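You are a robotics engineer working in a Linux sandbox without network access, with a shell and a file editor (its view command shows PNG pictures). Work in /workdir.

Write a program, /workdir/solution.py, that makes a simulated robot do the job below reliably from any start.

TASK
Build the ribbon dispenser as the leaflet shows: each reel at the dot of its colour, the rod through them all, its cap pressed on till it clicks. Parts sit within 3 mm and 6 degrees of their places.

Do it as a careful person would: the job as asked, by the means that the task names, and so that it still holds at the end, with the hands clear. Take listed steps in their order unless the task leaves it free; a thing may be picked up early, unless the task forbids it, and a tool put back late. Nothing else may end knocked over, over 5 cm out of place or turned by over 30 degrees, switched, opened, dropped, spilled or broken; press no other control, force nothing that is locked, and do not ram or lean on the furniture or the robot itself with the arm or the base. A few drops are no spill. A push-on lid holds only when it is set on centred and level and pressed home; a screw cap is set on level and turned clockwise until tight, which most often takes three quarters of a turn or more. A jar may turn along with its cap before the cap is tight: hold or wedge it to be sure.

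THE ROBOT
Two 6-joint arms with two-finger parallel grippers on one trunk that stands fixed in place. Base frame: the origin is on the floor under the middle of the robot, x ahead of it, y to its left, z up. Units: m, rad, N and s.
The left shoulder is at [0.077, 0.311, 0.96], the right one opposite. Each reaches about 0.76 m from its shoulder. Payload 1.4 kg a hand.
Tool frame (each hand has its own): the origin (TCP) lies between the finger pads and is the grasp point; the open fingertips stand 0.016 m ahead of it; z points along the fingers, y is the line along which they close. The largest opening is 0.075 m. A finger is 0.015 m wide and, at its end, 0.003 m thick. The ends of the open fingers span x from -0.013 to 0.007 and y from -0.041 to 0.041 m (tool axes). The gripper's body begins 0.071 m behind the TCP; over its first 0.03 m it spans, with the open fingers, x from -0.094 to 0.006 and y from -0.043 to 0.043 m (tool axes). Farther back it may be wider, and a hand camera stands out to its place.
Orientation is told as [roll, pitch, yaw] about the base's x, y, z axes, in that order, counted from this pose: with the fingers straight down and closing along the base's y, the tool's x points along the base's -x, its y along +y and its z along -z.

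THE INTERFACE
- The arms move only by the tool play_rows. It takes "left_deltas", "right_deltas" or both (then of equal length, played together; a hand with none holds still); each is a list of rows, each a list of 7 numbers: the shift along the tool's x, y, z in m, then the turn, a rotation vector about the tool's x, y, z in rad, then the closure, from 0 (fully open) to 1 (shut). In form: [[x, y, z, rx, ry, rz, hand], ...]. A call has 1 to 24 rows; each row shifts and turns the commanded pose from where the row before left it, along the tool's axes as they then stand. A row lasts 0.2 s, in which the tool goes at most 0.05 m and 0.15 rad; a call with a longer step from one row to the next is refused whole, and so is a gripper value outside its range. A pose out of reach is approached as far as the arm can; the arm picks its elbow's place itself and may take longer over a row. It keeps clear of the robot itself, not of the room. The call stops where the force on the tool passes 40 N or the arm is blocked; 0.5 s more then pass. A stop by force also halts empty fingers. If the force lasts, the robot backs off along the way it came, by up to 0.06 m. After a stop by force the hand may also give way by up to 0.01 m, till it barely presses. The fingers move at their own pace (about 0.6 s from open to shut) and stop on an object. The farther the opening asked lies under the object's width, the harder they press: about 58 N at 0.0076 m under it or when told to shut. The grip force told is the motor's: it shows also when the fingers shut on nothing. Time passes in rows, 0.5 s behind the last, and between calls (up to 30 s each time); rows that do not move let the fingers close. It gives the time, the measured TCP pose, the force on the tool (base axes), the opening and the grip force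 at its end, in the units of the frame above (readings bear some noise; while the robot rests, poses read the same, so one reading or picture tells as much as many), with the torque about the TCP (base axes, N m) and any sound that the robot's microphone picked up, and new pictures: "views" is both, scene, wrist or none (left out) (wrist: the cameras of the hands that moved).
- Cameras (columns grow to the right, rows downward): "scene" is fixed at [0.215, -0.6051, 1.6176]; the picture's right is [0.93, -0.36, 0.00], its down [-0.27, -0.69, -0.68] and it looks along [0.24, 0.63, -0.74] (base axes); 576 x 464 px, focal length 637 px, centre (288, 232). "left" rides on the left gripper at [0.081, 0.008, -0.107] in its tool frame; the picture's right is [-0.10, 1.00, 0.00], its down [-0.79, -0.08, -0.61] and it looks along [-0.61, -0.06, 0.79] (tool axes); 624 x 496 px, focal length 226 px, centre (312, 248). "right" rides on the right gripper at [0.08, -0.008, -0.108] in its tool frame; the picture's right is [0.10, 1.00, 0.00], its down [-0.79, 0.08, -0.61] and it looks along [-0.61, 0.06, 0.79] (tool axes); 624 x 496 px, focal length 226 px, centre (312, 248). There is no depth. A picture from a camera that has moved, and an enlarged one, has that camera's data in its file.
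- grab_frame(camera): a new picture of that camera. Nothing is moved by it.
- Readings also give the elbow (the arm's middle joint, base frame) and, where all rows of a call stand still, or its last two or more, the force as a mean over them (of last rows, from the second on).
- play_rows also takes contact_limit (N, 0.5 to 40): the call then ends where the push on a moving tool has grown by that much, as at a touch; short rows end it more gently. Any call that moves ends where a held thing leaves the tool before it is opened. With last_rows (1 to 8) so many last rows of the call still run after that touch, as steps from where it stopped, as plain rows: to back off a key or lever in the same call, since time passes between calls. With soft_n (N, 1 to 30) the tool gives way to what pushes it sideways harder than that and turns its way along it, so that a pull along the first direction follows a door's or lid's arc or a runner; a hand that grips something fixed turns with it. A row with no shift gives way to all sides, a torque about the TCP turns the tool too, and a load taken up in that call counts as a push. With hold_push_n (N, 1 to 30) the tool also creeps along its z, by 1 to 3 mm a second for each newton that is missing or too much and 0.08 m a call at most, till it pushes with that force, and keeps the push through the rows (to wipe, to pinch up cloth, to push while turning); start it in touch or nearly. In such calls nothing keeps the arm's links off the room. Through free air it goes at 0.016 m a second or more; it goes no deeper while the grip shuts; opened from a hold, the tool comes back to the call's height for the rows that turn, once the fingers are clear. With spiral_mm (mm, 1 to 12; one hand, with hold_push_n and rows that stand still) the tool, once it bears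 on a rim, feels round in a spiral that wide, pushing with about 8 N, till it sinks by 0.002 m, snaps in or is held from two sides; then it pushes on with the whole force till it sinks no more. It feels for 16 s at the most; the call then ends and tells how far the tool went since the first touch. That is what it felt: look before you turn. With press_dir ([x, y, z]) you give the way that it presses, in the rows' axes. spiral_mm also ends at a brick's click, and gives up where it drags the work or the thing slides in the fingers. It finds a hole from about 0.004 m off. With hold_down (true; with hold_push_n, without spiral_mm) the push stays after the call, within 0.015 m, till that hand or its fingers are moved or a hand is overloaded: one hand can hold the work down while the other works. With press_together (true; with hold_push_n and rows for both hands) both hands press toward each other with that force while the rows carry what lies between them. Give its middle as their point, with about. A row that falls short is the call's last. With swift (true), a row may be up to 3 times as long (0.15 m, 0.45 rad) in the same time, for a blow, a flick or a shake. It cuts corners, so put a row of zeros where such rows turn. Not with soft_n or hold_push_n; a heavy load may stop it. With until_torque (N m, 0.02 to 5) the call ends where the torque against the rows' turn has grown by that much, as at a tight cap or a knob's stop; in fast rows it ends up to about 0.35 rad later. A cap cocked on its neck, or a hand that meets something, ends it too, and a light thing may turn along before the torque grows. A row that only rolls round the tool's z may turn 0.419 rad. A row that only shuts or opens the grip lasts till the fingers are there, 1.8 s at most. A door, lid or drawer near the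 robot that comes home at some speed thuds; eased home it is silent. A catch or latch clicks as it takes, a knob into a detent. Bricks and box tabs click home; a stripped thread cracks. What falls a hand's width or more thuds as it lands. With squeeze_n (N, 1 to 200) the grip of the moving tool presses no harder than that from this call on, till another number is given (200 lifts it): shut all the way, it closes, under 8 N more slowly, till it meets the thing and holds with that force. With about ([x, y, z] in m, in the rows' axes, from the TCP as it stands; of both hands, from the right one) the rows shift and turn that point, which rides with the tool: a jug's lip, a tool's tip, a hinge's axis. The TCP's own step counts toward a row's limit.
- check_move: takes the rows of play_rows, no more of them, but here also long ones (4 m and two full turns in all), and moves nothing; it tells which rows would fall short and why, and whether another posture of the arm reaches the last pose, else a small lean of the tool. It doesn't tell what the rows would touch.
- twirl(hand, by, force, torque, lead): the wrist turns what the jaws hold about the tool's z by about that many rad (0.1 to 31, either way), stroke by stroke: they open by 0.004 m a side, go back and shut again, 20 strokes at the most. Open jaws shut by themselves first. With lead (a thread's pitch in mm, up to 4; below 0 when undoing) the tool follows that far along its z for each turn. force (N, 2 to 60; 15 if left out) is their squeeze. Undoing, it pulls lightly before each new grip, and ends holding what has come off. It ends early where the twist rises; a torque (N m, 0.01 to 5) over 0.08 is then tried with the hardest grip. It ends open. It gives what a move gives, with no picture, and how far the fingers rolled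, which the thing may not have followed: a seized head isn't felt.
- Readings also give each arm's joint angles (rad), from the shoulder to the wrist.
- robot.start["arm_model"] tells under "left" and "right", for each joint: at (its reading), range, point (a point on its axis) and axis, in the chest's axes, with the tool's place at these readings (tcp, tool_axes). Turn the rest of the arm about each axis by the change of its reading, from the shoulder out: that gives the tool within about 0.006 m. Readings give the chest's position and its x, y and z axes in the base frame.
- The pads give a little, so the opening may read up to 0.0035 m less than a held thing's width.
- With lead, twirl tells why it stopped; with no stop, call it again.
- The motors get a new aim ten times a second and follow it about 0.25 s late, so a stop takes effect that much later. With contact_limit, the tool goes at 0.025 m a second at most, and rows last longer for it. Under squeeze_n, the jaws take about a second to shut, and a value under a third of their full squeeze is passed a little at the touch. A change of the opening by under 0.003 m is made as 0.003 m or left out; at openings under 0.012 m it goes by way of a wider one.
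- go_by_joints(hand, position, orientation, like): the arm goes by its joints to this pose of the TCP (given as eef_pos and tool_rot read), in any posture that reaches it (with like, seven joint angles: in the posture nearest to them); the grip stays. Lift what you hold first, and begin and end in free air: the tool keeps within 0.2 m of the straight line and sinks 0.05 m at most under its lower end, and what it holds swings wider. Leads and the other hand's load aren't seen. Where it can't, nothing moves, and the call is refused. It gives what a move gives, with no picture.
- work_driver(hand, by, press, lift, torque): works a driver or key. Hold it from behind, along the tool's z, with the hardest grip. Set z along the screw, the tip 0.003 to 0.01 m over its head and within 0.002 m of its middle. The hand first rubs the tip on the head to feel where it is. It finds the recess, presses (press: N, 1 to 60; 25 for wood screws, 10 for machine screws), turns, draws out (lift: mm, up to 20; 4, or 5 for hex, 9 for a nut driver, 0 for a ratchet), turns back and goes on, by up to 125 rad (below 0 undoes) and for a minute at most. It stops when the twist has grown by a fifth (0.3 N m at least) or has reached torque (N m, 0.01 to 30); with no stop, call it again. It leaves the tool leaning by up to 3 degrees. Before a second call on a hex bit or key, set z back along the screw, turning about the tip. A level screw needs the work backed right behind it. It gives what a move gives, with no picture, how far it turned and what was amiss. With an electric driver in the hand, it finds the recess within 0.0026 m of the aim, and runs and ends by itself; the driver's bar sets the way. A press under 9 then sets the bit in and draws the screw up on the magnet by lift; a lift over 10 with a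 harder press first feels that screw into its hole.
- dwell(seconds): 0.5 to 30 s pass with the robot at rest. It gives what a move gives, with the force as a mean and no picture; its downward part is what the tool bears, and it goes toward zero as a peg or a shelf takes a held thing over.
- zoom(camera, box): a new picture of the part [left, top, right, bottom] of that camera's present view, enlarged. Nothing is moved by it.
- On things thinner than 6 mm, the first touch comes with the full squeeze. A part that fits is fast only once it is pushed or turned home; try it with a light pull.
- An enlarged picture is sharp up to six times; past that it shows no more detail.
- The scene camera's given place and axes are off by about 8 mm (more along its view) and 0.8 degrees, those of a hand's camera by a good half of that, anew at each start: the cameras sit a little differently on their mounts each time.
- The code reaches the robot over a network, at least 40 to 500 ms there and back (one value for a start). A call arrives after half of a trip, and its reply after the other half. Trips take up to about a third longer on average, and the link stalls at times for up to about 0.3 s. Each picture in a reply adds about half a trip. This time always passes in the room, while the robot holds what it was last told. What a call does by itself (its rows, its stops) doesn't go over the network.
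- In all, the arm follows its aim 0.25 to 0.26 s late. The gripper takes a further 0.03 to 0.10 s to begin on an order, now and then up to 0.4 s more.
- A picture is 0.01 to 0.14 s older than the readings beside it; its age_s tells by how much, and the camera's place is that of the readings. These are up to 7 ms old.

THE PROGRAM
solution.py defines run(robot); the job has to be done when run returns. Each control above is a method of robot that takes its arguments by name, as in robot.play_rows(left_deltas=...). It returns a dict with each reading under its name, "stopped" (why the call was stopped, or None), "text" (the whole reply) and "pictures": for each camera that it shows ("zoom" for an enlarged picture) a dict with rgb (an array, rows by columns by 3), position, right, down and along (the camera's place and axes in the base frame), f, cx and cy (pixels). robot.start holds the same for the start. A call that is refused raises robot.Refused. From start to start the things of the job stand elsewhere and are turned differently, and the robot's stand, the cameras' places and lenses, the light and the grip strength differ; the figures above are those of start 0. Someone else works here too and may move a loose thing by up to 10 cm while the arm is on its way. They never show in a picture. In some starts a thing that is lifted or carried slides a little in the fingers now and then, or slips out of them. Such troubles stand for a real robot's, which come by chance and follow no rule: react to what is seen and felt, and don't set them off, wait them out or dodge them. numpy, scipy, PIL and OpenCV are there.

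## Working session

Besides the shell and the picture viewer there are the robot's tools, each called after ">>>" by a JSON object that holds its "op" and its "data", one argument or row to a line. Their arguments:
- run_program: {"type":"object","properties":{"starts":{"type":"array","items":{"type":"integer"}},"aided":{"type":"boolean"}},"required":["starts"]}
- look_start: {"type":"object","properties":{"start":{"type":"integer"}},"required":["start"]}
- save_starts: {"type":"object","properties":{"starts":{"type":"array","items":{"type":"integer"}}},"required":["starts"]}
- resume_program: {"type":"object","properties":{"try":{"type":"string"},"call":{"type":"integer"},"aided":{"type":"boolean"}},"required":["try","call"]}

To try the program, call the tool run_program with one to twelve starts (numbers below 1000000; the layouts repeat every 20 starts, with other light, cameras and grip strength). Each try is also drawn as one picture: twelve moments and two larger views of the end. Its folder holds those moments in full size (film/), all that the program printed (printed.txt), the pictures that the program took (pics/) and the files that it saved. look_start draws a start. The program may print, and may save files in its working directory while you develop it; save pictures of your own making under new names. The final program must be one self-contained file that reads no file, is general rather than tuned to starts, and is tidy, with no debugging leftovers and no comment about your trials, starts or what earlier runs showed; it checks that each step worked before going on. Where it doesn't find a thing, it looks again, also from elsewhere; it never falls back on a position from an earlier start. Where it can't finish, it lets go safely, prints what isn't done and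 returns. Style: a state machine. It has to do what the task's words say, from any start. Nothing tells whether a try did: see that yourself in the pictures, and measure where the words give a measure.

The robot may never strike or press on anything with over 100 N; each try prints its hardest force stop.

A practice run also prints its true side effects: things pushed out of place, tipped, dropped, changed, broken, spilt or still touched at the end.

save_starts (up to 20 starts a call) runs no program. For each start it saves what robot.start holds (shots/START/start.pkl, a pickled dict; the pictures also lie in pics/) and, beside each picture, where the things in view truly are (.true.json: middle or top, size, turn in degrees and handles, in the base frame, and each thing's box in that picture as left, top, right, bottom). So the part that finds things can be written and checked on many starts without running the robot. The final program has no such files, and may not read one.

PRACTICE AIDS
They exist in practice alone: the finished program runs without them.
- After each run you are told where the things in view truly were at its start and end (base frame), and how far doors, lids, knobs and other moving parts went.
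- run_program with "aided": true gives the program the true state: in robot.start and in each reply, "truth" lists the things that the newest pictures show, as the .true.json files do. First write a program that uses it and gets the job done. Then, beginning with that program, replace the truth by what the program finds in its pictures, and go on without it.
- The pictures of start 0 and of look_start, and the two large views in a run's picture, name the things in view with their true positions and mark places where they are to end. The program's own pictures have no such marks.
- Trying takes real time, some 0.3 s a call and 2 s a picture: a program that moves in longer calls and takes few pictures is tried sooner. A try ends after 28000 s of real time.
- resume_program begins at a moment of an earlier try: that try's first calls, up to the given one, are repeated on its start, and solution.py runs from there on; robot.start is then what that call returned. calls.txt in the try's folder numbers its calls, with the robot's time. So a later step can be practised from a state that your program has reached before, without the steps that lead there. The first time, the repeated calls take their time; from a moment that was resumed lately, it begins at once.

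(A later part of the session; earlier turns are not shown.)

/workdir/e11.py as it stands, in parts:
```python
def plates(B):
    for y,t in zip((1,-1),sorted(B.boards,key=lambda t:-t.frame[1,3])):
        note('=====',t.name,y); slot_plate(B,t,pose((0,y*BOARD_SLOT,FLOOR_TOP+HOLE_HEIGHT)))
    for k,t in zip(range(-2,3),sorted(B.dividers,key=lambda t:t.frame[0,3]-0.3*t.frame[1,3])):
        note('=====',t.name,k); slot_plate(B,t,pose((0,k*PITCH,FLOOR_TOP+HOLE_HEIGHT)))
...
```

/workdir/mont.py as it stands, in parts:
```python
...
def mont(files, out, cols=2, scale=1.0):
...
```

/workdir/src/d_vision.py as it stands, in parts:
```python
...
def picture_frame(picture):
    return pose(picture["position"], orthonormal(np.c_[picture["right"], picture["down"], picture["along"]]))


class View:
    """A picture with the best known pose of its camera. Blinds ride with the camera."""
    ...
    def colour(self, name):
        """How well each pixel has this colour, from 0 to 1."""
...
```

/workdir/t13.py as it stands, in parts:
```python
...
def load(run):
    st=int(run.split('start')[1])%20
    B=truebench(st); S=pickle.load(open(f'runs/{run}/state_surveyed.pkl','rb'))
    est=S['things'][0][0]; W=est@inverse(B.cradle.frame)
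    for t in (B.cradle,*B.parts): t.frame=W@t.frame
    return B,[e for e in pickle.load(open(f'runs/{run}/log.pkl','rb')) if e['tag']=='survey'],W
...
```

>>> {"op": "run_program", "data": {
  "starts": [101,102,103,104,105,106,107,108,109,110,120,135]
}}

```text
start 101: the program ran to its end; ended at 1079 s after 678 calls; force stops 0; side effects: none; picture: runs/067_start101/film.png
truly, at the start (base frame, m): dispenser cradle middle [0.526, 0.102, 0.755], turned 14.0 degrees; end board middle [0.54, 0.24, 0.773], turned -90.0 degrees; end board middle [0.54, -0.14, 0.773], turned -90.0 degrees; divider middle [0.355, -0.14, 0.767], turned -90.0 degrees; divider middle [0.355, -0.195, 0.767], turned -90.0 degrees; divider middle [0.355, -0.25, 0.767], turned -90.0 degrees; divider middle [0.45, -0.17, 0.767], turned -90.0 degrees; divider middle [0.45, -0.225, 0.767], turned -90.0 degrees; red satin reel middle [0.45, 0.302, 0.765], turned 180.0 degrees; orange satin reel middle [0.355, 0.24, 0.765], turned 180.0 degrees; yellow satin reel middle [0.45, 0.364, 0.765], turned 180.0 degrees; green satin reel middle [0.355, 0.364, 0.765], turned 180.0 degrees; blue satin reel middle [0.45, 0.24, 0.765], turned 180.0 degrees; purple satin reel middle [0.355, 0.302, 0.765], turned 180.0 degrees; reel rod middle [0.355, 0.055, 0.756], turned -90.0 degrees; rod cap middle [0.54, -0.23, 0.749], turned 90.0 degrees
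truly, at the end (base frame, m): dispenser cradle middle [0.443, 0.008, 0.755], turned -91.0 degrees; end board middle [0.446, 0.113, 0.787], turned -92.0 degrees; end board middle [0.441, -0.096, 0.787], turned -91.0 degrees; divider middle [0.442, -0.061, 0.781], turned -91.0 degrees; divider middle [0.443, -0.027, 0.781], turned -91.0 degrees; divider middle [0.444, 0.008, 0.781], turned -91.0 degrees; divider middle [0.444, 0.042, 0.781], turned -91.0 degrees; divider middle [0.444, 0.077, 0.781], turned -91.0 degrees; red satin reel middle [0.445, 0.094, 0.783], turned -1.0 degrees; orange satin reel middle [0.444, 0.06, 0.782], turned -106.0 degrees; yellow satin reel middle [0.444, 0.027, 0.783], turned 179.0 degrees; green satin reel middle [0.443, -0.007, 0.783], turned 179.0 degrees; blue satin reel middle [0.442, -0.042, 0.783], turned -1.0 degrees; purple satin reel middle [0.442, -0.077, 0.783], turned -1.0 degrees; reel rod middle [0.444, 0.012, 0.782], turned 178.0 degrees; rod cap middle [0.44, -0.114, 0.782], turned 178.0 degrees
Setback: the cradle is not where it was.
The dispenser is built.

start 102: the program ran to its end; ended at 907 s after 561 calls; force stops 0; side effects: none; picture: runs/067_start102/film.png
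truly, at the start (base frame, m): dispenser cradle middle [0.431, 0.014, 0.755], turned -42.0 degrees; end board middle [0.44, 0.24, 0.773], turned -90.0 degrees; end board middle [0.44, -0.14, 0.773], turned -90.0 degrees; divider middle [0.255, -0.14, 0.767], turned -90.0 degrees; divider middle [0.255, -0.195, 0.767], turned -90.0 degrees; divider middle [0.255, -0.25, 0.767], turned -90.0 degrees; divider middle [0.35, -0.17, 0.767], turned -90.0 degrees; divider middle [0.35, -0.225, 0.767], turned -90.0 degrees; red satin reel middle [0.35, 0.302, 0.765], turned -180.0 degrees; orange satin reel middle [0.255, 0.24, 0.765], turned -180.0 degrees; yellow satin reel middle [0.35, 0.364, 0.765], turned -180.0 degrees; green satin reel middle [0.255, 0.364, 0.765], turned -180.0 degrees; blue satin reel middle [0.35, 0.24, 0.765], turned -180.0 degrees; purple satin reel middle [0.255, 0.302, 0.765], turned -180.0 degrees; reel rod middle [0.255, 0.055, 0.756], turned -90.0 degrees; rod cap middle [0.44, -0.23, 0.749], turned 90.0 degrees
truly, at the end (base frame, m): dispenser cradle middle [0.345, 0.015, 0.755], turned -91.0 degrees; end board middle [0.346, 0.119, 0.787], turned -91.0 degrees; end board middle [0.344, -0.09, 0.787], turned -90.0 degrees; divider middle [0.344, -0.054, 0.781], turned -91.0 degrees; divider middle [0.345, -0.019, 0.781], turned -91.0 degrees; divider middle [0.345, 0.015, 0.781], turned -90.0 degrees; divider middle [0.345, 0.049, 0.781], turned -90.0 degrees; divider middle [0.345, 0.084, 0.781], turned -91.0 degrees; red satin reel middle [0.345, 0.099, 0.783], turned -1.0 degrees; orange satin reel middle [0.345, 0.064, 0.782], turned 0.0 degrees; yellow satin reel middle [0.345, 0.032, 0.782], turned 179.0 degrees; green satin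 reel middle [0.344, -0.002, 0.782], turned -131.0 degrees; blue satin reel middle [0.344, -0.038, 0.782], turned -166.0 degrees; purple satin reel middle [0.344, -0.071, 0.783], turned 179.0 degrees; reel rod middle [0.346, 0.019, 0.782], turned -1.0 degrees; rod cap middle [0.345, -0.107, 0.782], turned 178.0 degrees
The dispenser is built.

start 103: the program ran to its end; ended at 1025 s after 689 calls; force stops 0; side effects: none; picture: runs/067_start103/film.png
truly, at the start (base frame, m): dispenser cradle middle [0.531, 0.042, 0.755], turned 55.0 degrees; end board middle [0.54, 0.24, 0.773], turned -90.0 degrees; end board middle [0.54, -0.14, 0.773], turned -90.0 degrees; divider middle [0.355, -0.14, 0.767], turned -90.0 degrees; divider middle [0.355, -0.195, 0.767], turned -90.0 degrees; divider middle [0.355, -0.25, 0.767], turned -90.0 degrees; divider middle [0.45, -0.17, 0.767], turned -90.0 degrees; divider middle [0.45, -0.225, 0.767], turned -90.0 degrees; red satin reel middle [0.45, 0.302, 0.765], turned 180.0 degrees; orange satin reel middle [0.355, 0.24, 0.765], turned 180.0 degrees; yellow satin reel middle [0.45, 0.364, 0.765], turned 180.0 degrees; green satin reel middle [0.355, 0.364, 0.765], turned 180.0 degrees; blue satin reel middle [0.45, 0.24, 0.765], turned 180.0 degrees; purple satin reel middle [0.355, 0.302, 0.765], turned 180.0 degrees; reel rod middle [0.355, 0.055, 0.756], turned -90.0 degrees; rod cap middle [0.54, -0.23, 0.749], turned 90.0 degrees
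truly, at the end (base frame, m): dispenser cradle middle [0.436, 0.012, 0.755], turned -92.0 degrees; end board middle [0.439, 0.117, 0.787], turned -92.0 degrees; end board middle [0.433, -0.092, 0.787], turned -92.0 degrees; divider middle [0.434, -0.057, 0.781], turned -92.0 degrees; divider middle [0.435, -0.022, 0.781], turned -91.0 degrees; divider middle [0.435, 0.012, 0.781], turned -92.0 degrees; divider middle [0.437, 0.046, 0.781], turned -92.0 degrees; divider middle [0.437, 0.081, 0.781], turned -92.0 degrees; red satin reel middle [0.438, 0.098, 0.782], turned 178.0 degrees; orange satin reel middle [0.437, 0.064, 0.782], turned -154.0 degrees; yellow satin reel middle [0.436, 0.028, 0.782], turned -2.0 degrees; green satin reel middle [0.435, -0.006, 0.783], turned -2.0 degrees; blue satin reel middle [0.435, -0.037, 0.783], turned -2.0 degrees; purple satin reel middle [0.434, -0.074, 0.783], turned -2.0 degrees; reel rod middle [0.437, 0.017, 0.782], turned 178.0 degrees; rod cap middle [0.432, -0.109, 0.782], turned -1.0 degrees
Setback: the cradle is not where it was.
The dispenser is built.

start 104: the program ran to its end; ended at 846 s after 604 calls; force stops 0; side effects: none; picture: runs/067_start104/film.png
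truly, at the start (base frame, m): dispenser cradle middle [0.391, 0.021, 0.755], turned 77.0 degrees; end board middle [0.44, 0.24, 0.773], turned -90.0 degrees; end board middle [0.44, -0.14, 0.773], turned -90.0 degrees; divider middle [0.255, -0.14, 0.767], turned -90.0 degrees; divider middle [0.255, -0.195, 0.767], turned -90.0 degrees; divider middle [0.255, -0.25, 0.767], turned -90.0 degrees; divider middle [0.35, -0.17, 0.767], turned -90.0 degrees; divider middle [0.35, -0.225, 0.767], turned -90.0 degrees; red satin reel middle [0.35, 0.302, 0.765], turned -180.0 degrees; orange satin reel middle [0.255, 0.24, 0.765], turned -180.0 degrees; yellow satin reel middle [0.35, 0.364, 0.765], turned -180.0 degrees; green satin reel middle [0.255, 0.364, 0.765], turned -180.0 degrees; blue satin reel middle [0.35, 0.24, 0.765], turned -180.0 degrees; purple satin reel middle [0.255, 0.302, 0.765], turned -180.0 degrees; reel rod middle [0.255, 0.055, 0.756], turned -90.0 degrees; rod cap middle [0.44, -0.23, 0.749], turned 90.0 degrees
truly, at the end (base frame, m): dispenser cradle middle [0.36, 0.028, 0.755], turned -91.0 degrees; end board middle [0.362, 0.133, 0.787], turned -91.0 degrees; end board middle [0.359, -0.076, 0.787], turned -91.0 degrees; divider middle [0.36, -0.04, 0.781], turned -91.0 degrees; divider middle [0.361, -0.006, 0.781], turned -91.0 degrees; divider middle [0.361, 0.028, 0.781], turned -91.0 degrees; divider middle [0.361, 0.062, 0.781], turned -91.0 degrees; divider middle [0.362, 0.096, 0.781], turned -91.0 degrees; red satin reel middle [0.362, 0.115, 0.783], turned 179.0 degrees; orange satin reel middle [0.361, 0.08, 0.782], turned -93.0 degrees; yellow satin reel middle [0.361, 0.047, 0.783], turned 179.0 degrees; green satin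 reel middle [0.36, 0.013, 0.782], turned -92.0 degrees; blue satin reel middle [0.36, -0.022, 0.782], turned 179.0 degrees; purple satin reel middle [0.359, -0.058, 0.783], turned -1.0 degrees; reel rod middle [0.36, 0.033, 0.782], turned -1.0 degrees; rod cap middle [0.358, -0.092, 0.782], turned -1.0 degrees
The dispenser is built.

start 105: the program ran to its end; ended at 1122 s after 707 calls; force stops 0; side effects: none; picture: runs/067_start105/film.png
truly, at the start (base frame, m): dispenser cradle middle [0.515, 0.045, 0.755], turned -145.0 degrees; end board middle [0.54, 0.24, 0.773], turned -90.0 degrees; end board middle [0.54, -0.14, 0.773], turned -90.0 degrees; divider middle [0.355, -0.14, 0.767], turned -90.0 degrees; divider middle [0.355, -0.195, 0.767], turned -90.0 degrees; divider middle [0.355, -0.25, 0.767], turned -90.0 degrees; divider middle [0.45, -0.17, 0.767], turned -90.0 degrees; divider middle [0.45, -0.225, 0.767], turned -90.0 degrees; red satin reel middle [0.45, 0.302, 0.765], turned 180.0 degrees; orange satin reel middle [0.355, 0.24, 0.765], turned 180.0 degrees; yellow satin reel middle [0.45, 0.364, 0.765], turned 180.0 degrees; green satin reel middle [0.355, 0.364, 0.765], turned 180.0 degrees; blue satin reel middle [0.45, 0.24, 0.765], turned 180.0 degrees; purple satin reel middle [0.355, 0.302, 0.765], turned 180.0 degrees; reel rod middle [0.355, 0.055, 0.756], turned -90.0 degrees; rod cap middle [0.54, -0.23, 0.749], turned 90.0 degrees
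truly, at the end (base frame, m): dispenser cradle middle [0.441, 0.017, 0.755], turned -90.0 degrees; end board middle [0.442, 0.122, 0.787], turned -90.0 degrees; end board middle [0.442, -0.087, 0.787], turned -90.0 degrees; divider middle [0.441, -0.051, 0.781], turned -90.0 degrees; divider middle [0.442, -0.017, 0.781], turned -90.0 degrees; divider middle [0.442, 0.017, 0.781], turned -90.0 degrees; divider middle [0.441, 0.052, 0.781], turned -90.0 degrees; divider middle [0.442, 0.086, 0.781], turned -90.0 degrees; red satin reel middle [0.441, 0.102, 0.783], turned -180.0 degrees; orange satin reel middle [0.441, 0.069, 0.783], turned -180.0 degrees; yellow satin reel middle [0.441, 0.035, 0.783], turned 0.0 degrees; green satin reel middle [0.441, 0.001, 0.783], turned 0.0 degrees; blue satin reel middle [0.441, -0.035, 0.783], turned 0.0 degrees; purple satin reel middle [0.442, -0.067, 0.783], turned 0.0 degrees; reel rod middle [0.443, 0.021, 0.782], turned 180.0 degrees; rod cap middle [0.442, -0.105, 0.782], turned 179.0 degrees
The dispenser is built.

start 106: the program ran to its end; ended at 1015 s after 669 calls; force stops 0; side effects: none; picture: runs/067_start106/film.png
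truly, at the start (base frame, m): dispenser cradle middle [0.473, -0.021, 0.755], turned 14.0 degrees; end board middle [0.49, 0.24, 0.773], turned -90.0 degrees; end board middle [0.49, -0.14, 0.773], turned -90.0 degrees; divider middle [0.305, -0.14, 0.767], turned -90.0 degrees; divider middle [0.305, -0.195, 0.767], turned -90.0 degrees; divider middle [0.305, -0.25, 0.767], turned -90.0 degrees; divider middle [0.4, -0.17, 0.767], turned -90.0 degrees; divider middle [0.4, -0.225, 0.767], turned -90.0 degrees; red satin reel middle [0.4, 0.302, 0.765], turned 180.0 degrees; orange satin reel middle [0.305, 0.24, 0.765], turned 180.0 degrees; yellow satin reel middle [0.4, 0.364, 0.765], turned 180.0 degrees; green satin reel middle [0.305, 0.364, 0.765], turned 180.0 degrees; blue satin reel middle [0.4, 0.24, 0.765], turned 180.0 degrees; purple satin reel middle [0.305, 0.302, 0.765], turned 180.0 degrees; reel rod middle [0.305, 0.055, 0.756], turned -90.0 degrees; rod cap middle [0.49, -0.23, 0.749], turned 90.0 degrees
truly, at the end (base frame, m): dispenser cradle middle [0.396, 0.011, 0.755], turned -92.0 degrees; end board middle [0.4, 0.115, 0.787], turned -92.0 degrees; end board middle [0.393, -0.094, 0.787], turned -92.0 degrees; divider middle [0.394, -0.057, 0.781], turned -92.0 degrees; divider middle [0.395, -0.024, 0.781], turned -92.0 degrees; divider middle [0.397, 0.011, 0.781], turned -92.0 degrees; divider middle [0.397, 0.045, 0.781], turned -92.0 degrees; divider middle [0.398, 0.079, 0.781], turned -92.0 degrees; red satin reel middle [0.399, 0.096, 0.782], turned -5.0 degrees; orange satin reel middle [0.398, 0.063, 0.782], turned -112.0 degrees; yellow satin reel middle [0.397, 0.03, 0.783], turned 178.0 degrees; green satin reel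 middle [0.396, -0.006, 0.782], turned 178.0 degrees; blue satin reel middle [0.395, -0.039, 0.783], turned 178.0 degrees; purple satin reel middle [0.394, -0.077, 0.783], turned 178.0 degrees; reel rod middle [0.397, 0.016, 0.782], turned 178.0 degrees; rod cap middle [0.393, -0.109, 0.782], turned 177.0 degrees
The dispenser is built.

start 107: the program ran to its end; ended at 893 s after 631 calls; force stops 0; side effects: none; picture: runs/067_start107/film.png
truly, at the start (base frame, m): dispenser cradle middle [0.513, -0.006, 0.755], turned -21.0 degrees; end board middle [0.54, 0.19, 0.773], turned -90.0 degrees; end board middle [0.54, -0.19, 0.773], turned -90.0 degrees; divider middle [0.355, -0.19, 0.767], turned -90.0 degrees; divider middle [0.355, -0.245, 0.767], turned -90.0 degrees; divider middle [0.355, -0.3, 0.767], turned -90.0 degrees; divider middle [0.45, -0.22, 0.767], turned -90.0 degrees; divider middle [0.45, -0.275, 0.767], turned -90.0 degrees; red satin reel middle [0.45, 0.252, 0.765], turned 180.0 degrees; orange satin reel middle [0.355, 0.19, 0.765], turned 180.0 degrees; yellow satin reel middle [0.45, 0.314, 0.765], turned 180.0 degrees; green satin reel middle [0.355, 0.314, 0.765], turned 180.0 degrees; blue satin reel middle [0.45, 0.19, 0.765], turned 180.0 degrees; purple satin reel middle [0.355, 0.252, 0.765], turned 180.0 degrees; reel rod middle [0.355, 0.005, 0.756], turned -90.0 degrees; rod cap middle [0.54, -0.28, 0.749], turned 90.0 degrees
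truly, at the end (base frame, m): dispenser cradle middle [0.439, -0.005, 0.755], turned -93.0 degrees; end board middle [0.445, 0.099, 0.787], turned -93.0 degrees; end board middle [0.434, -0.109, 0.787], turned -93.0 degrees; divider middle [0.436, -0.073, 0.781], turned -93.0 degrees; divider middle [0.437, -0.039, 0.781], turned -93.0 degrees; divider middle [0.44, -0.005, 0.781], turned -93.0 degrees; divider middle [0.442, 0.03, 0.781], turned -93.0 degrees; divider middle [0.443, 0.064, 0.781], turned -93.0 degrees; red satin reel middle [0.444, 0.081, 0.783], turned -3.0 degrees; orange satin reel middle [0.442, 0.045, 0.782], turned -3.0 degrees; yellow satin reel middle [0.44, 0.012, 0.783], turned -3.0 degrees; green satin reel middle [0.438, -0.021, 0.782], turned -5.0 degrees; blue satin reel middle [0.437, -0.054, 0.783], turned -3.0 degrees; purple satin reel middle [0.434, -0.091, 0.783], turned -3.0 degrees; reel rod middle [0.441, 0.0, 0.782], turned 177.0 degrees; rod cap middle [0.434, -0.125, 0.782], turned 177.0 degrees
The dispenser is built.

start 108: the program ran to its end; ended at 982 s after 577 calls; force stops 0; side effects: none; picture: runs/067_start108/film.png
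truly, at the start (base frame, m): dispenser cradle middle [0.416, 0.002, 0.755], turned 87.0 degrees; end board middle [0.44, 0.19, 0.773], turned -90.0 degrees; end board middle [0.44, -0.19, 0.773], turned -90.0 degrees; divider middle [0.255, -0.19, 0.767], turned -90.0 degrees; divider middle [0.255, -0.245, 0.767], turned -90.0 degrees; divider middle [0.255, -0.3, 0.767], turned -90.0 degrees; divider middle [0.35, -0.22, 0.767], turned -90.0 degrees; divider middle [0.35, -0.275, 0.767], turned -90.0 degrees; red satin reel middle [0.35, 0.252, 0.765], turned 180.0 degrees; orange satin reel middle [0.255, 0.19, 0.765], turned 180.0 degrees; yellow satin reel middle [0.35, 0.314, 0.765], turned 180.0 degrees; green satin reel middle [0.255, 0.314, 0.765], turned 180.0 degrees; blue satin reel middle [0.35, 0.19, 0.765], turned 180.0 degrees; purple satin reel middle [0.255, 0.252, 0.765], turned 180.0 degrees; reel rod middle [0.255, 0.005, 0.756], turned -90.0 degrees; rod cap middle [0.44, -0.28, 0.749], turned 90.0 degrees
truly, at the end (base frame, m): dispenser cradle middle [0.353, -0.01, 0.755], turned -91.0 degrees; end board middle [0.354, 0.095, 0.787], turned -91.0 degrees; end board middle [0.352, -0.114, 0.787], turned -91.0 degrees; divider middle [0.351, -0.078, 0.781], turned -91.0 degrees; divider middle [0.352, -0.044, 0.781], turned -91.0 degrees; divider middle [0.353, -0.01, 0.781], turned -91.0 degrees; divider middle [0.353, 0.024, 0.781], turned -91.0 degrees; divider middle [0.354, 0.059, 0.781], turned -91.0 degrees; red satin reel middle [0.354, 0.075, 0.782], turned 179.0 degrees; orange satin reel middle [0.354, 0.042, 0.782], turned -109.0 degrees; yellow satin reel middle [0.353, 0.008, 0.782], turned -1.0 degrees; green satin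 reel middle [0.353, -0.027, 0.783], turned 179.0 degrees; blue satin reel middle [0.352, -0.061, 0.782], turned -109.0 degrees; purple satin reel middle [0.352, -0.097, 0.782], turned -109.0 degrees; reel rod middle [0.354, -0.006, 0.782], turned 179.0 degrees; rod cap middle [0.352, -0.132, 0.782], turned 178.0 degrees
The dispenser is built.

start 109: the program ran to its end; ended at 938 s after 623 calls; force stops 0; side effects: none; picture: runs/067_start109/film.png
truly, at the start (base frame, m): dispenser cradle middle [0.463, 0.055, 0.755], turned 106.0 degrees; end board middle [0.44, 0.24, 0.773], turned -90.0 degrees; end board middle [0.44, -0.14, 0.773], turned -90.0 degrees; divider middle [0.255, -0.14, 0.767], turned -90.0 degrees; divider middle [0.255, -0.195, 0.767], turned -90.0 degrees; divider middle [0.255, -0.25, 0.767], turned -90.0 degrees; divider middle [0.35, -0.17, 0.767], turned -90.0 degrees; divider middle [0.35, -0.225, 0.767], turned -90.0 degrees; red satin reel middle [0.35, 0.302, 0.765], turned 180.0 degrees; orange satin reel middle [0.255, 0.24, 0.765], turned 180.0 degrees; yellow satin reel middle [0.35, 0.364, 0.765], turned 180.0 degrees; green satin reel middle [0.255, 0.364, 0.765], turned 180.0 degrees; blue satin reel middle [0.35, 0.24, 0.765], turned 180.0 degrees; purple satin reel middle [0.255, 0.302, 0.765], turned 180.0 degrees; reel rod middle [0.255, 0.055, 0.756], turned -90.0 degrees; rod cap middle [0.44, -0.23, 0.749], turned 90.0 degrees
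truly, at the end (base frame, m): dispenser cradle middle [0.37, 0.02, 0.755], turned -92.0 degrees; end board middle [0.374, 0.124, 0.787], turned -92.0 degrees; end board middle [0.366, -0.084, 0.787], turned -92.0 degrees; divider middle [0.368, -0.049, 0.781], turned -92.0 degrees; divider middle [0.369, -0.014, 0.781], turned -92.0 degrees; divider middle [0.37, 0.02, 0.781], turned -92.0 degrees; divider middle [0.371, 0.054, 0.781], turned -92.0 degrees; divider middle [0.372, 0.088, 0.781], turned -92.0 degrees; red satin reel middle [0.373, 0.105, 0.783], turned -2.0 degrees; orange satin reel middle [0.372, 0.073, 0.783], turned -2.0 degrees; yellow satin reel middle [0.371, 0.037, 0.783], turned 178.0 degrees; green satin reel middle [0.37, 0.004, 0.782], turned -2.0 degrees; blue satin reel middle [0.368, -0.031, 0.782], turned -105.0 degrees; purple satin reel middle [0.367, -0.067, 0.783], turned 178.0 degrees; reel rod middle [0.371, 0.024, 0.782], turned 178.0 degrees; rod cap middle [0.366, -0.101, 0.782], turned 3.0 degrees
The dispenser is built.

start 110: the program ran to its end; ended at 899 s after 572 calls; force stops 0; side effects: none; picture: runs/067_start110/film.png
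truly, at the start (base frame, m): dispenser cradle middle [0.406, 0.005, 0.755], turned -82.0 degrees; end board middle [0.44, 0.19, 0.773], turned -90.0 degrees; end board middle [0.44, -0.19, 0.773], turned -90.0 degrees; divider middle [0.255, -0.19, 0.767], turned -90.0 degrees; divider middle [0.255, -0.245, 0.767], turned -90.0 degrees; divider middle [0.255, -0.3, 0.767], turned -90.0 degrees; divider middle [0.35, -0.22, 0.767], turned -90.0 degrees; divider middle [0.35, -0.275, 0.767], turned -90.0 degrees; red satin reel middle [0.35, 0.252, 0.765], turned 180.0 degrees; orange satin reel middle [0.255, 0.19, 0.765], turned 180.0 degrees; yellow satin reel middle [0.35, 0.314, 0.765], turned 180.0 degrees; green satin reel middle [0.255, 0.314, 0.765], turned 180.0 degrees; blue satin reel middle [0.35, 0.19, 0.765], turned 180.0 degrees; purple satin reel middle [0.255, 0.252, 0.765], turned 180.0 degrees; reel rod middle [0.255, 0.005, 0.756], turned -90.0 degrees; rod cap middle [0.44, -0.28, 0.749], turned 90.0 degrees
truly, at the end (base frame, m): dispenser cradle middle [0.34, -0.019, 0.755], turned -90.0 degrees; end board middle [0.34, 0.085, 0.787], turned -90.0 degrees; end board middle [0.34, -0.123, 0.787], turned -90.0 degrees; divider middle [0.34, -0.088, 0.781], turned -90.0 degrees; divider middle [0.34, -0.054, 0.781], turned -90.0 degrees; divider middle [0.341, -0.019, 0.781], turned -90.0 degrees; divider middle [0.34, 0.016, 0.781], turned -90.0 degrees; divider middle [0.34, 0.05, 0.781], turned -90.0 degrees; red satin reel middle [0.341, 0.068, 0.782], turned -91.0 degrees; orange satin reel middle [0.34, 0.033, 0.782], turned -93.0 degrees; yellow satin reel middle [0.34, -0.001, 0.783], turned 180.0 degrees; green satin reel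 middle [0.34, -0.036, 0.783], turned 180.0 degrees; blue satin reel middle [0.34, -0.07, 0.782], turned -98.0 degrees; purple satin reel middle [0.34, -0.105, 0.783], turned 0.0 degrees; reel rod middle [0.341, -0.014, 0.782], turned 180.0 degrees; rod cap middle [0.34, -0.14, 0.782], turned 1.0 degrees
The dispenser is built.

start 120: the program ran to its end; ended at 1524 s after 985 calls; force stops 0; side effects: none; picture: runs/067_start120/film.png
truly, at the start (base frame, m): dispenser cradle middle [0.587, 0.017, 0.755], turned 78.0 degrees; end board middle [0.64, 0.24, 0.773], turned -90.0 degrees; end board middle [0.64, -0.14, 0.773], turned -90.0 degrees; divider middle [0.455, -0.14, 0.767], turned -90.0 degrees; divider middle [0.455, -0.195, 0.767], turned -90.0 degrees; divider middle [0.455, -0.25, 0.767], turned -90.0 degrees; divider middle [0.55, -0.17, 0.767], turned -90.0 degrees; divider middle [0.55, -0.225, 0.767], turned -90.0 degrees; red satin reel middle [0.55, 0.302, 0.765], turned -180.0 degrees; orange satin reel middle [0.455, 0.24, 0.765], turned -180.0 degrees; yellow satin reel middle [0.55, 0.364, 0.765], turned -180.0 degrees; green satin reel middle [0.455, 0.364, 0.765], turned -180.0 degrees; blue satin reel middle [0.55, 0.24, 0.765], turned -180.0 degrees; purple satin reel middle [0.455, 0.302, 0.765], turned -180.0 degrees; reel rod middle [0.455, 0.055, 0.756], turned -90.0 degrees; rod cap middle [0.64, -0.23, 0.749], turned 90.0 degrees
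truly, at the end (base frame, m): dispenser cradle middle [0.539, 0.001, 0.755], turned -91.0 degrees; end board middle [0.54, 0.106, 0.787], turned -91.0 degrees; end board middle [0.538, -0.103, 0.787], turned -91.0 degrees; divider middle [0.538, -0.067, 0.781], turned -91.0 degrees; divider middle [0.538, -0.033, 0.781], turned -91.0 degrees; divider middle [0.539, 0.001, 0.781], turned -91.0 degrees; divider middle [0.539, 0.036, 0.781], turned -91.0 degrees; divider middle [0.54, 0.07, 0.781], turned -91.0 degrees; red satin reel middle [0.54, 0.085, 0.782], turned 179.0 degrees; orange satin reel middle [0.539, 0.054, 0.783], turned -1.0 degrees; yellow satin reel middle [0.539, 0.018, 0.783], turned -1.0 degrees; green satin reel middle [0.538, -0.018, 0.783], turned -1.0 degrees; blue satin reel middle [0.538, -0.05, 0.783], turned -1.0 degrees; purple satin reel middle [0.537, -0.085, 0.783], turned -1.0 degrees; reel rod middle [0.539, 0.006, 0.782], turned -1.0 degrees; rod cap middle [0.537, -0.12, 0.782], turned 178.0 degrees
Setback: not to be seen: purple reel.
Setback: the cradle is not where it was.
Setback: no hand can take the cap as it lies.
The dispenser is built.

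start 135: the program ran to its end; ended at 921 s after 628 calls; force stops 0; side effects: none; picture: runs/067_start135/film.png
truly, at the start (base frame, m): dispenser cradle middle [0.5, 0.059, 0.755], turned -44.0 degrees; end board middle [0.54, 0.24, 0.773], turned -90.0 degrees; end board middle [0.54, -0.14, 0.773], turned -90.0 degrees; divider middle [0.355, -0.14, 0.767], turned -90.0 degrees; divider middle [0.355, -0.195, 0.767], turned -90.0 degrees; divider middle [0.355, -0.25, 0.767], turned -90.0 degrees; divider middle [0.45, -0.17, 0.767], turned -90.0 degrees; divider middle [0.45, -0.225, 0.767], turned -90.0 degrees; red satin reel middle [0.45, 0.302, 0.765], turned 180.0 degrees; orange satin reel middle [0.355, 0.24, 0.765], turned 180.0 degrees; yellow satin reel middle [0.45, 0.364, 0.765], turned 180.0 degrees; green satin reel middle [0.355, 0.364, 0.765], turned 180.0 degrees; blue satin reel middle [0.45, 0.24, 0.765], turned 180.0 degrees; purple satin reel middle [0.355, 0.302, 0.765], turned 180.0 degrees; reel rod middle [0.355, 0.055, 0.756], turned -90.0 degrees; rod cap middle [0.54, -0.23, 0.749], turned 90.0 degrees
truly, at the end (base frame, m): dispenser cradle middle [0.442, 0.036, 0.755], turned -87.0 degrees; end board middle [0.436, 0.141, 0.787], turned -87.0 degrees; end board middle [0.447, -0.068, 0.787], turned -87.0 degrees; divider middle [0.445, -0.032, 0.781], turned -87.0 degrees; divider middle [0.443, 0.002, 0.781], turned -87.0 degrees; divider middle [0.442, 0.036, 0.781], turned -87.0 degrees; divider middle [0.44, 0.071, 0.781], turned -87.0 degrees; divider middle [0.438, 0.105, 0.781], turned -87.0 degrees; red satin reel middle [0.437, 0.122, 0.783], turned -177.0 degrees; orange satin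 reel middle [0.439, 0.088, 0.782], turned -111.0 degrees; yellow satin reel middle [0.441, 0.055, 0.783], turned 3.0 degrees; green satin reel middle [0.443, 0.019, 0.782], turned 3.0 degrees; blue satin reel middle [0.444, -0.015, 0.783], turned 3.0 degrees; purple satin reel middle [0.446, -0.049, 0.783], turned 3.0 degrees; reel rod middle [0.442, 0.04, 0.782], turned -177.0 degrees; rod cap middle [0.449, -0.085, 0.782], turned 3.0 degrees
The dispenser is built.
```

```bash
cd /workdir
cmp solution.py solution_067.py; ls runs/067_start120 runs/067_start120/film; cat > tol.py <<'E'
import numpy as np, sys
def check(name, yaw, xy):
    p=np.array(xy,float).reshape(-1,2); c=p[0]
    ax=p[1]-p[2]; plates=p[1:8]; u=np.linalg.svd(plates-plates.mean(0))[2][0]; u*=np.sign(u[1]); v=np.array([u[1],-u[0]])
    a=(p[1:]-c)@u; b=(p[1:]-c)@v
    nom=np.r_[104.7,-104.7,34.4*np.arange(-2,3),34.4*(2.5-np.arange(6)),5,-122]
    d=np.hypot(a-nom,b)
    print(name,'plates %.1f reels %.1f rod %.1f cap %.1f'%(d[:7].max(),d[7:13].max(),d[13],d[14]),'| along: reels',np.round(a-nom,1)[7:13],'rod,cap',np.round(a-nom,1)[13:],'rod-cap %.1f'%(a[13]-a[14]))
E
cat > m067.py <<'E'
from tol import check
check(101,-91,[443,8,446,113,441,-96,442,-61,443,-27,444,8,444,42,444,77,445,94,444,60,444,27,443,-7,442,-42,442,-77,444,12,440,-114])
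check(102,-91,[345,15,346,119,344,-90,344,-54,345,-19,345,15,345,49,345,84,345,99,345,64,345,32,344,-2,344,-38,344,-71,346,19,345,-107])
check(103,-92,[436,12,439,117,433,-92,434,-57,435,-22,435,12,437,46,437,81,438,98,437,64,436,28,435,-6,435,-37,434,-74,437,17,432,-109])
check(104,-91,[360,28,362,133,359,-76,360,-40,361,-6,361,28,361,62,362,96,362,115,361,80,361,47,360,13,360,-22,359,-58,360,33,358,-92])
check(105,-90,[441,17,442,122,442,-87,441,-51,442,-17,442,17,441,52,442,86,441,102,441,69,441,35,441,1,441,-35,442,-67,443,21,442,-105])
check(106,-92,[396,11,400,115,393,-94,394,-57,395,-24,397,11,397,45,398,79,399,96,398,63,397,30,396,-6,395,-39,394,-77,397,16,393,-109])
check(107,-93,[439,-5,445,99,434,-109,436,-73,437,-39,440,-5,442,30,443,64,444,81,442,45,440,12,438,-21,437,-54,434,-91,441,0,434,-125])
check(108,-91,[353,-10,354,95,352,-114,351,-78,352,-44,353,-10,353,24,354,59,354,75,354,42,353,8,353,-27,352,-61,352,-97,354,-6,352,-132])
check(109,-92,[370,20,374,124,366,-84,368,-49,369,-14,370,20,371,54,372,88,373,105,372,73,371,37,370,4,368,-31,367,-67,371,24,366,-101])
check(110,-90,[340,-19,340,85,340,-123,340,-88,340,-54,341,-19,340,16,340,50,341,68,340,33,340,-1,340,-36,340,-70,340,-105,341,-14,340,-140])
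check(120,-91,[539,1,540,106,538,-103,538,-67,538,-33,539,1,539,36,540,70,540,85,539,54,539,18,538,-18,538,-50,537,-85,539,6,537,-120])
check(135,-87,[442,36,436,141,447,-68,445,-32,443,2,442,36,440,71,438,105,437,122,439,88,441,55,443,19,444,-15,446,-49,442,40,449,-85])
E
python3 m067.py
```

```text
runs/067_start120:
calls.txt
film
film.png
pics
printed.txt
solution.py

runs/067_start120/film:
00_0s.png
01_39s.png
02_94s.png
03_161s.png
04_232s.png
05_380s.png
06_522s.png
07_799s.png
08_934s.png
09_1094s.png
10_1346s.png
11_1524s.png
101 plates 1.0 reels 2.2 rod 1.3 cap 0.5 | along: reels [0.  0.4 1.8 2.2 1.6 1. ] rod,cap [-1. -0.] rod-cap 126.1
102 plates 0.7 reels 2.6 rod 1.4 cap 1.0 | along: reels [-2.  -2.6 -0.2  0.2 -1.4 -0. ] rod,cap [-1.  0.] rod-cap 126.0
103 plates 1.0 reels 2.6 rod 0.9 cap 1.2 | along: reels [ 0.   0.4 -1.2 -0.8  2.6 -0. ] rod,cap [0.  0.9] rod-cap 126.1
104 plates 1.5 reels 2.2 rod 0.1 cap 2.0 | along: reels [ 1.   0.4  1.8  2.2  1.6 -0. ] rod,cap [-0.  2.] rod-cap 125.0
105 plates 1.3 reels 2.3 rod 2.2 cap 1.1 | along: reels [-1.   0.4  0.8  1.2 -0.4  2. ] rod,cap [-1.  0.] rod-cap 126.0
106 plates 1.0 reels 2.2 rod 0.8 cap 2.1 | along: reels [-0.9  0.4  1.8  0.2  1.6 -2. ] rod,cap [0. 2.] rod-cap 125.1
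107 plates 1.3 reels 2.6 rod 1.7 cap 2.4 | along: reels [ 0.1 -1.5 -0.2  1.2  2.6 -0.1] rod,cap [0.1 1.9] rod-cap 125.2
108 plates 1.3 reels 1.0 rod 1.4 cap 0.6 | along: reels [-1.   0.4  0.8  0.2  0.6 -1. ] rod,cap [-1. -0.] rod-cap 126.0
109 plates 0.9 reels 1.4 rod 1.3 cap 1.0 | along: reels [-0.9  1.4 -0.2  1.2  0.6 -1.1] rod,cap [-1.   0.9] rod-cap 125.1
110 plates 1.0 reels 1.4 rod 1.0 cap 1.0 | along: reels [1.  0.4 0.8 0.2 0.6 0. ] rod,cap [0. 1.] rod-cap 126.0
120 plates 0.8 reels 2.0 rod 0.1 cap 1.2 | along: reels [-2.   1.4 -0.2 -1.8  0.6 -0. ] rod,cap [-0.  1.] rod-cap 126.0
135 plates 0.9 reels 1.8 rod 1.0 cap 1.1 | along: reels [0.1 0.5 1.8 0.2 0.6 0.9] rod,cap [-1.   0.8] rod-cap 125.2
```

View /workdir/runs/067_start120/film.png

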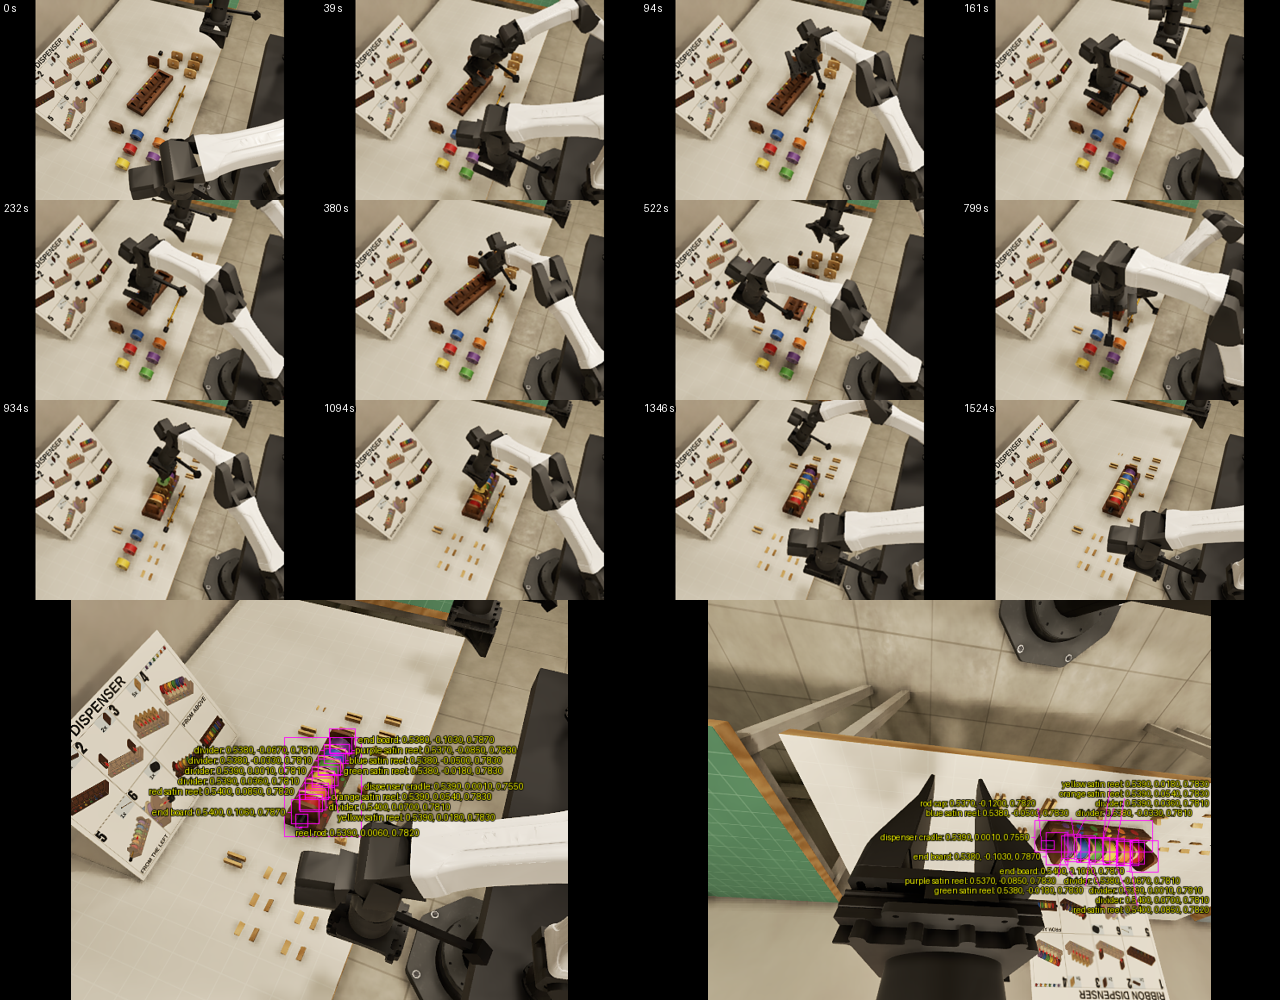

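```bash
cd /workdir && cat t2.py; cat mont.py | head -20; awk '{print $NF}' runs/067_start120/calls.txt | head -140 | cut -c1-1 | tr -d '\n'; echo; ls runs/067_start120/pics/*.png | head -70 | xargs -n1 basename | tr '\n' ' '
```

```text
import sys
from rp import *
d=sys.argv[1]; lo,hi=int(sys.argv[2]),int(sys.argv[3])
calls=[(int(l.split()[0]),l.split()[-1]) for l in open(d+'/calls.txt') if l.split()[-1] in('zoom','grab_frame')]
pics=sorted([p for p in glob.glob(d+'/pics/*.png') if not p.split('/')[-1].startswith('000')],key=lambda p:int(p.split('/')[-1].split('_')[0]))
print(len(calls),len(pics))
sel=[(c,p) for (c,k),p in zip(calls,pics) if lo<=c<=hi]
ims=[]
for c,p in sel:
    im=cv2.resize(cv2.imread(p),(400,318)); cv2.putText(im,f'{c} {p.split("/")[-1]}',(5,18),0,.55,(0,255,255),2); ims.append(im)
while len(ims)%4: ims.append(np.zeros_like(ims[0]))
cv2.imwrite('v/seq.png',np.vstack([np.hstack(ims[i:i+4]) for i in range(0,len(ims),4)]))
print([c for c,_ in sel])
import sys, cv2, numpy as np
def mont(files, out, cols=2, scale=1.0):
    ims=[cv2.imread(f) if isinstance(f,str) else f for f in files]
    if scale!=1: ims=[cv2.resize(i,None,fx=scale,fy=scale,interpolation=cv2.INTER_AREA if scale<1 else cv2.INTER_CUBIC) for i in ims]
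    h=max(i.shape[0] for i in ims); w=max(i.shape[1] for i in ims)
    rows=(len(ims)+cols-1)//cols
    M=np.zeros((rows*h,cols*w,3),np.uint8)
    for k,i in enumerate(ims):
        M[k//cols*h:k//cols*h+i.shape[0],k%cols*w:k%cols*w+i.shape[1]]=i
    cv2.imwrite(out,M)
if __name__=='__main__':
    mont(sys.argv[4:],sys.argv[1],int(sys.argv[2]),float(sys.argv[3]))
pppdgpdzgpdpdgpdpdgpdgpgpdgpdgppdgpdzgpdgpdgpgpdgpdgpdgpgpgpdgpdgpdgpgpdgpdgpgpdgpgpgpgpdgpgppdgpgppgpgpdgpdgpdgpgpdgpdgpgpdgpgpgppppzpppdgp
000_left.png 000_right.png 000_scene.png 006_right.png 010_zoom.png 011_right.png 017_right.png 024_right.png 028_right.png 030_right.png 034_right.png 038_right.png 043_left.png 047_zoom.png 048_left.png 052_left.png 056_left.png 059_left.png 062_left.png 066_left.png 070_left.png 072_left.png 075_left.png 078_left.png 082_left.png 086_right.png 088_right.png 091_right.png 095_right.png 098_right.png 1001_zoom.png 1008_zoom.png 1010_zoom.png 1012_zoom.png 1014_zoom.png 1016_zoom.png 101_right.png 1025_zoom.png 1028_zoom.png 1032_zoom.png 1033_zoom.png 1034_zoom.png 1035_zoom.png 1036_zoom.png 1037_zoom.png 1038_zoom.png 1039_zoom.png 103_left.png 1040_zoom.png 1041_zoom.png 1042_zoom.png 1043_zoom.png 1044_zoom.png 106_left.png 108_left.png 112_left.png 114_left.png 119_right.png 121_right.png 125_left.png 127_left.png 130_left.png 134_left.png 137_right.png 139_right.png 143_right.png 146_right.png 148_right.png 152_right.png 154_left.png 
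```

```bash
cd /workdir && cat > t39.py <<'E'
from rp import *
d='runs/067_start120/pics/'
ims=[]
for n in ('072_left','075_left','078_left','082_left','108_left','112_left'):
    p=json.load(open(d+n+'.json')); p['rgb']=cv2.imread(d+n+'.png')[...,::-1].copy()
    v=View(p,picture_frame(p)); c=v.colour('purple')
    hsv=cv2.cvtColor(cv2.GaussianBlur(v.image,(0,0),0.6)+0.01,cv2.COLOR_RGB2HSV)
    m=(hsv[...,0]>235)&(hsv[...,0]<340)&(hsv[...,1]>.2)&(hsv[...,2]>.1)
    print(n,v.white,(c>.5).sum(),m.sum(),np.percentile(hsv[m],[10,50,90],axis=0).T if m.any() else '')
    ys,xs=np.nonzero(c>.5)
    cx,cy=(int(np.median(xs)),int(np.median(ys))) if len(xs) else (312,248)
    x0,y0=np.clip(cx-100,0,424),np.clip(cy-80,0,336)
    ims.append(p['rgb'][y0:y0+160,x0:x0+200,::-1])
mont(ims,'v/a.png',3,2)
E
python3 t39.py
```

```text
072_left [217. 206. 188.] 1170 1963 [[281.96 296.06 328.52]
 [  0.26   0.32   0.46]
 [  0.31   0.56   0.77]]
075_left [220. 210. 192.] 935 955 [[282.05 284.28 304.83]
 [  0.26   0.39   0.48]
 [  0.46   0.67   0.81]]
078_left [196. 186. 170.] 2378 2352 [[281.3  283.33 296.85]
 [  0.25   0.43   0.49]
 [  0.5    0.67   0.8 ]]
082_left [205. 194. 177.] 2980 4810 [[281.41 293.25 322.81]
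 [  0.26   0.33   0.47]
 [  0.28   0.59   0.82]]
108_left [202. 191. 174.] 86 178 [[243.27 307.36 335.11]
 [  0.22   0.34   0.39]
 [  0.35   0.46   0.59]]
112_left [197. 186. 168.] 99 151 [[246.6  311.29 335.91]
 [  0.22   0.33   0.41]
 [  0.34   0.43   0.49]]
```

View /workdir/v/a.png

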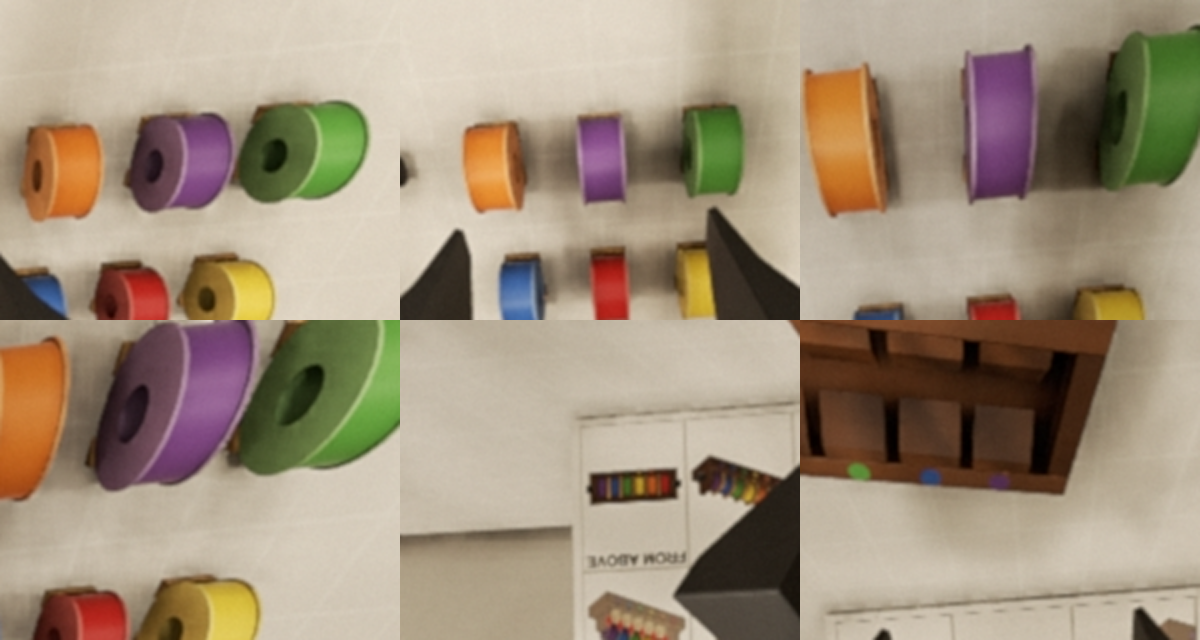

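```bash
cd /workdir && cat runs/067_start120/pics/010_zoom.json | head -c 600; echo; head -12 runs/067_start120/calls.txt; python3 - <<'E'
import pickle
s=pickle.load(open('/workdir/shots/0/start.pkl','rb')); print(list(s)); 
s2=pickle.load(open('/workdir/shots/3/start.pkl','rb')); print(s['arm_model']['left']['point'][:2], s2['arm_model']['left']['point'][:2], s['chest position'], s2['chest position'])
E
```

```text
{"position": [0.4006, -0.0402, 0.992], "right": [-0.3689, 0.9261, -0.0795], "down": [0.3306, 0.2106, 0.92], "along": [0.8687, 0.3132, -0.3838], "f": 474.1, "cx": 319.0, "cy": 188.6, "age_s": 0.046}
1 1.8 s play_rows
2 4.2 s play_rows
3 7.7 s play_rows
4 9.2 s dwell
5 9.3 s grab_frame
6 15.2 s play_rows
7 16.7 s dwell
8 16.8 s zoom
9 17.3 s grab_frame
10 20.7 s play_rows
11 22.2 s dwell
12 23.5 s play_rows
['stopped', 'text', 't', 'left_eef_pos', 'left_tool_rot', 'left_wrist_force', 'left_wrist_torque', 'left_grip_width', 'left_finger_force', 'left_joint angles', 'left_elbow', 'right_eef_pos', 'right_tool_rot', 'right_wrist_force', 'right_wrist_torque', 'right_grip_width', 'right_finger_force', 'right_joint angles', 'right_elbow', 'chest position', 'chest axes', 'pictures', 'arm_model']
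[[0.06, 0.3, -0.0409], [0.0768, 0.3108, 0.0]] [[0.06, 0.3, -0.0409], [0.0771, 0.2897, 0.0]] [-0.0001, -0.0001, 0.9601] [-0.0002, -0.0001, 0.9602]
```

>>> {"op": "save_starts", "data": {
  "starts": [101,102,103,104,105,106,107,108,109,110,120,135]
}}

```text
shots/101: start.pkl, pics/000_scene.true.json, pics/000_right.true.json, pics/000_left.true.json
shots/102: start.pkl, pics/000_scene.true.json, pics/000_right.true.json, pics/000_left.true.json
shots/103: start.pkl, pics/000_scene.true.json, pics/000_right.true.json, pics/000_left.true.json
shots/104: start.pkl, pics/000_scene.true.json, pics/000_right.true.json, pics/000_left.true.json
shots/105: start.pkl, pics/000_scene.true.json, pics/000_right.true.json, pics/000_left.true.json
shots/106: start.pkl, pics/000_scene.true.json, pics/000_right.true.json, pics/000_left.true.json
shots/107: start.pkl, pics/000_scene.true.json, pics/000_right.true.json, pics/000_left.true.json
shots/108: start.pkl, pics/000_scene.true.json, pics/000_right.true.json, pics/000_left.true.json
shots/109: start.pkl, pics/000_scene.true.json, pics/000_right.true.json, pics/000_left.true.json
shots/110: start.pkl, pics/000_scene.true.json, pics/000_right.true.json, pics/000_left.true.json
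shots/120: start.pkl, pics/000_scene.true.json, pics/000_right.true.json, pics/000_left.true.json
shots/135: start.pkl, pics/000_scene.true.json, pics/000_right.true.json, pics/000_left.true.json
```

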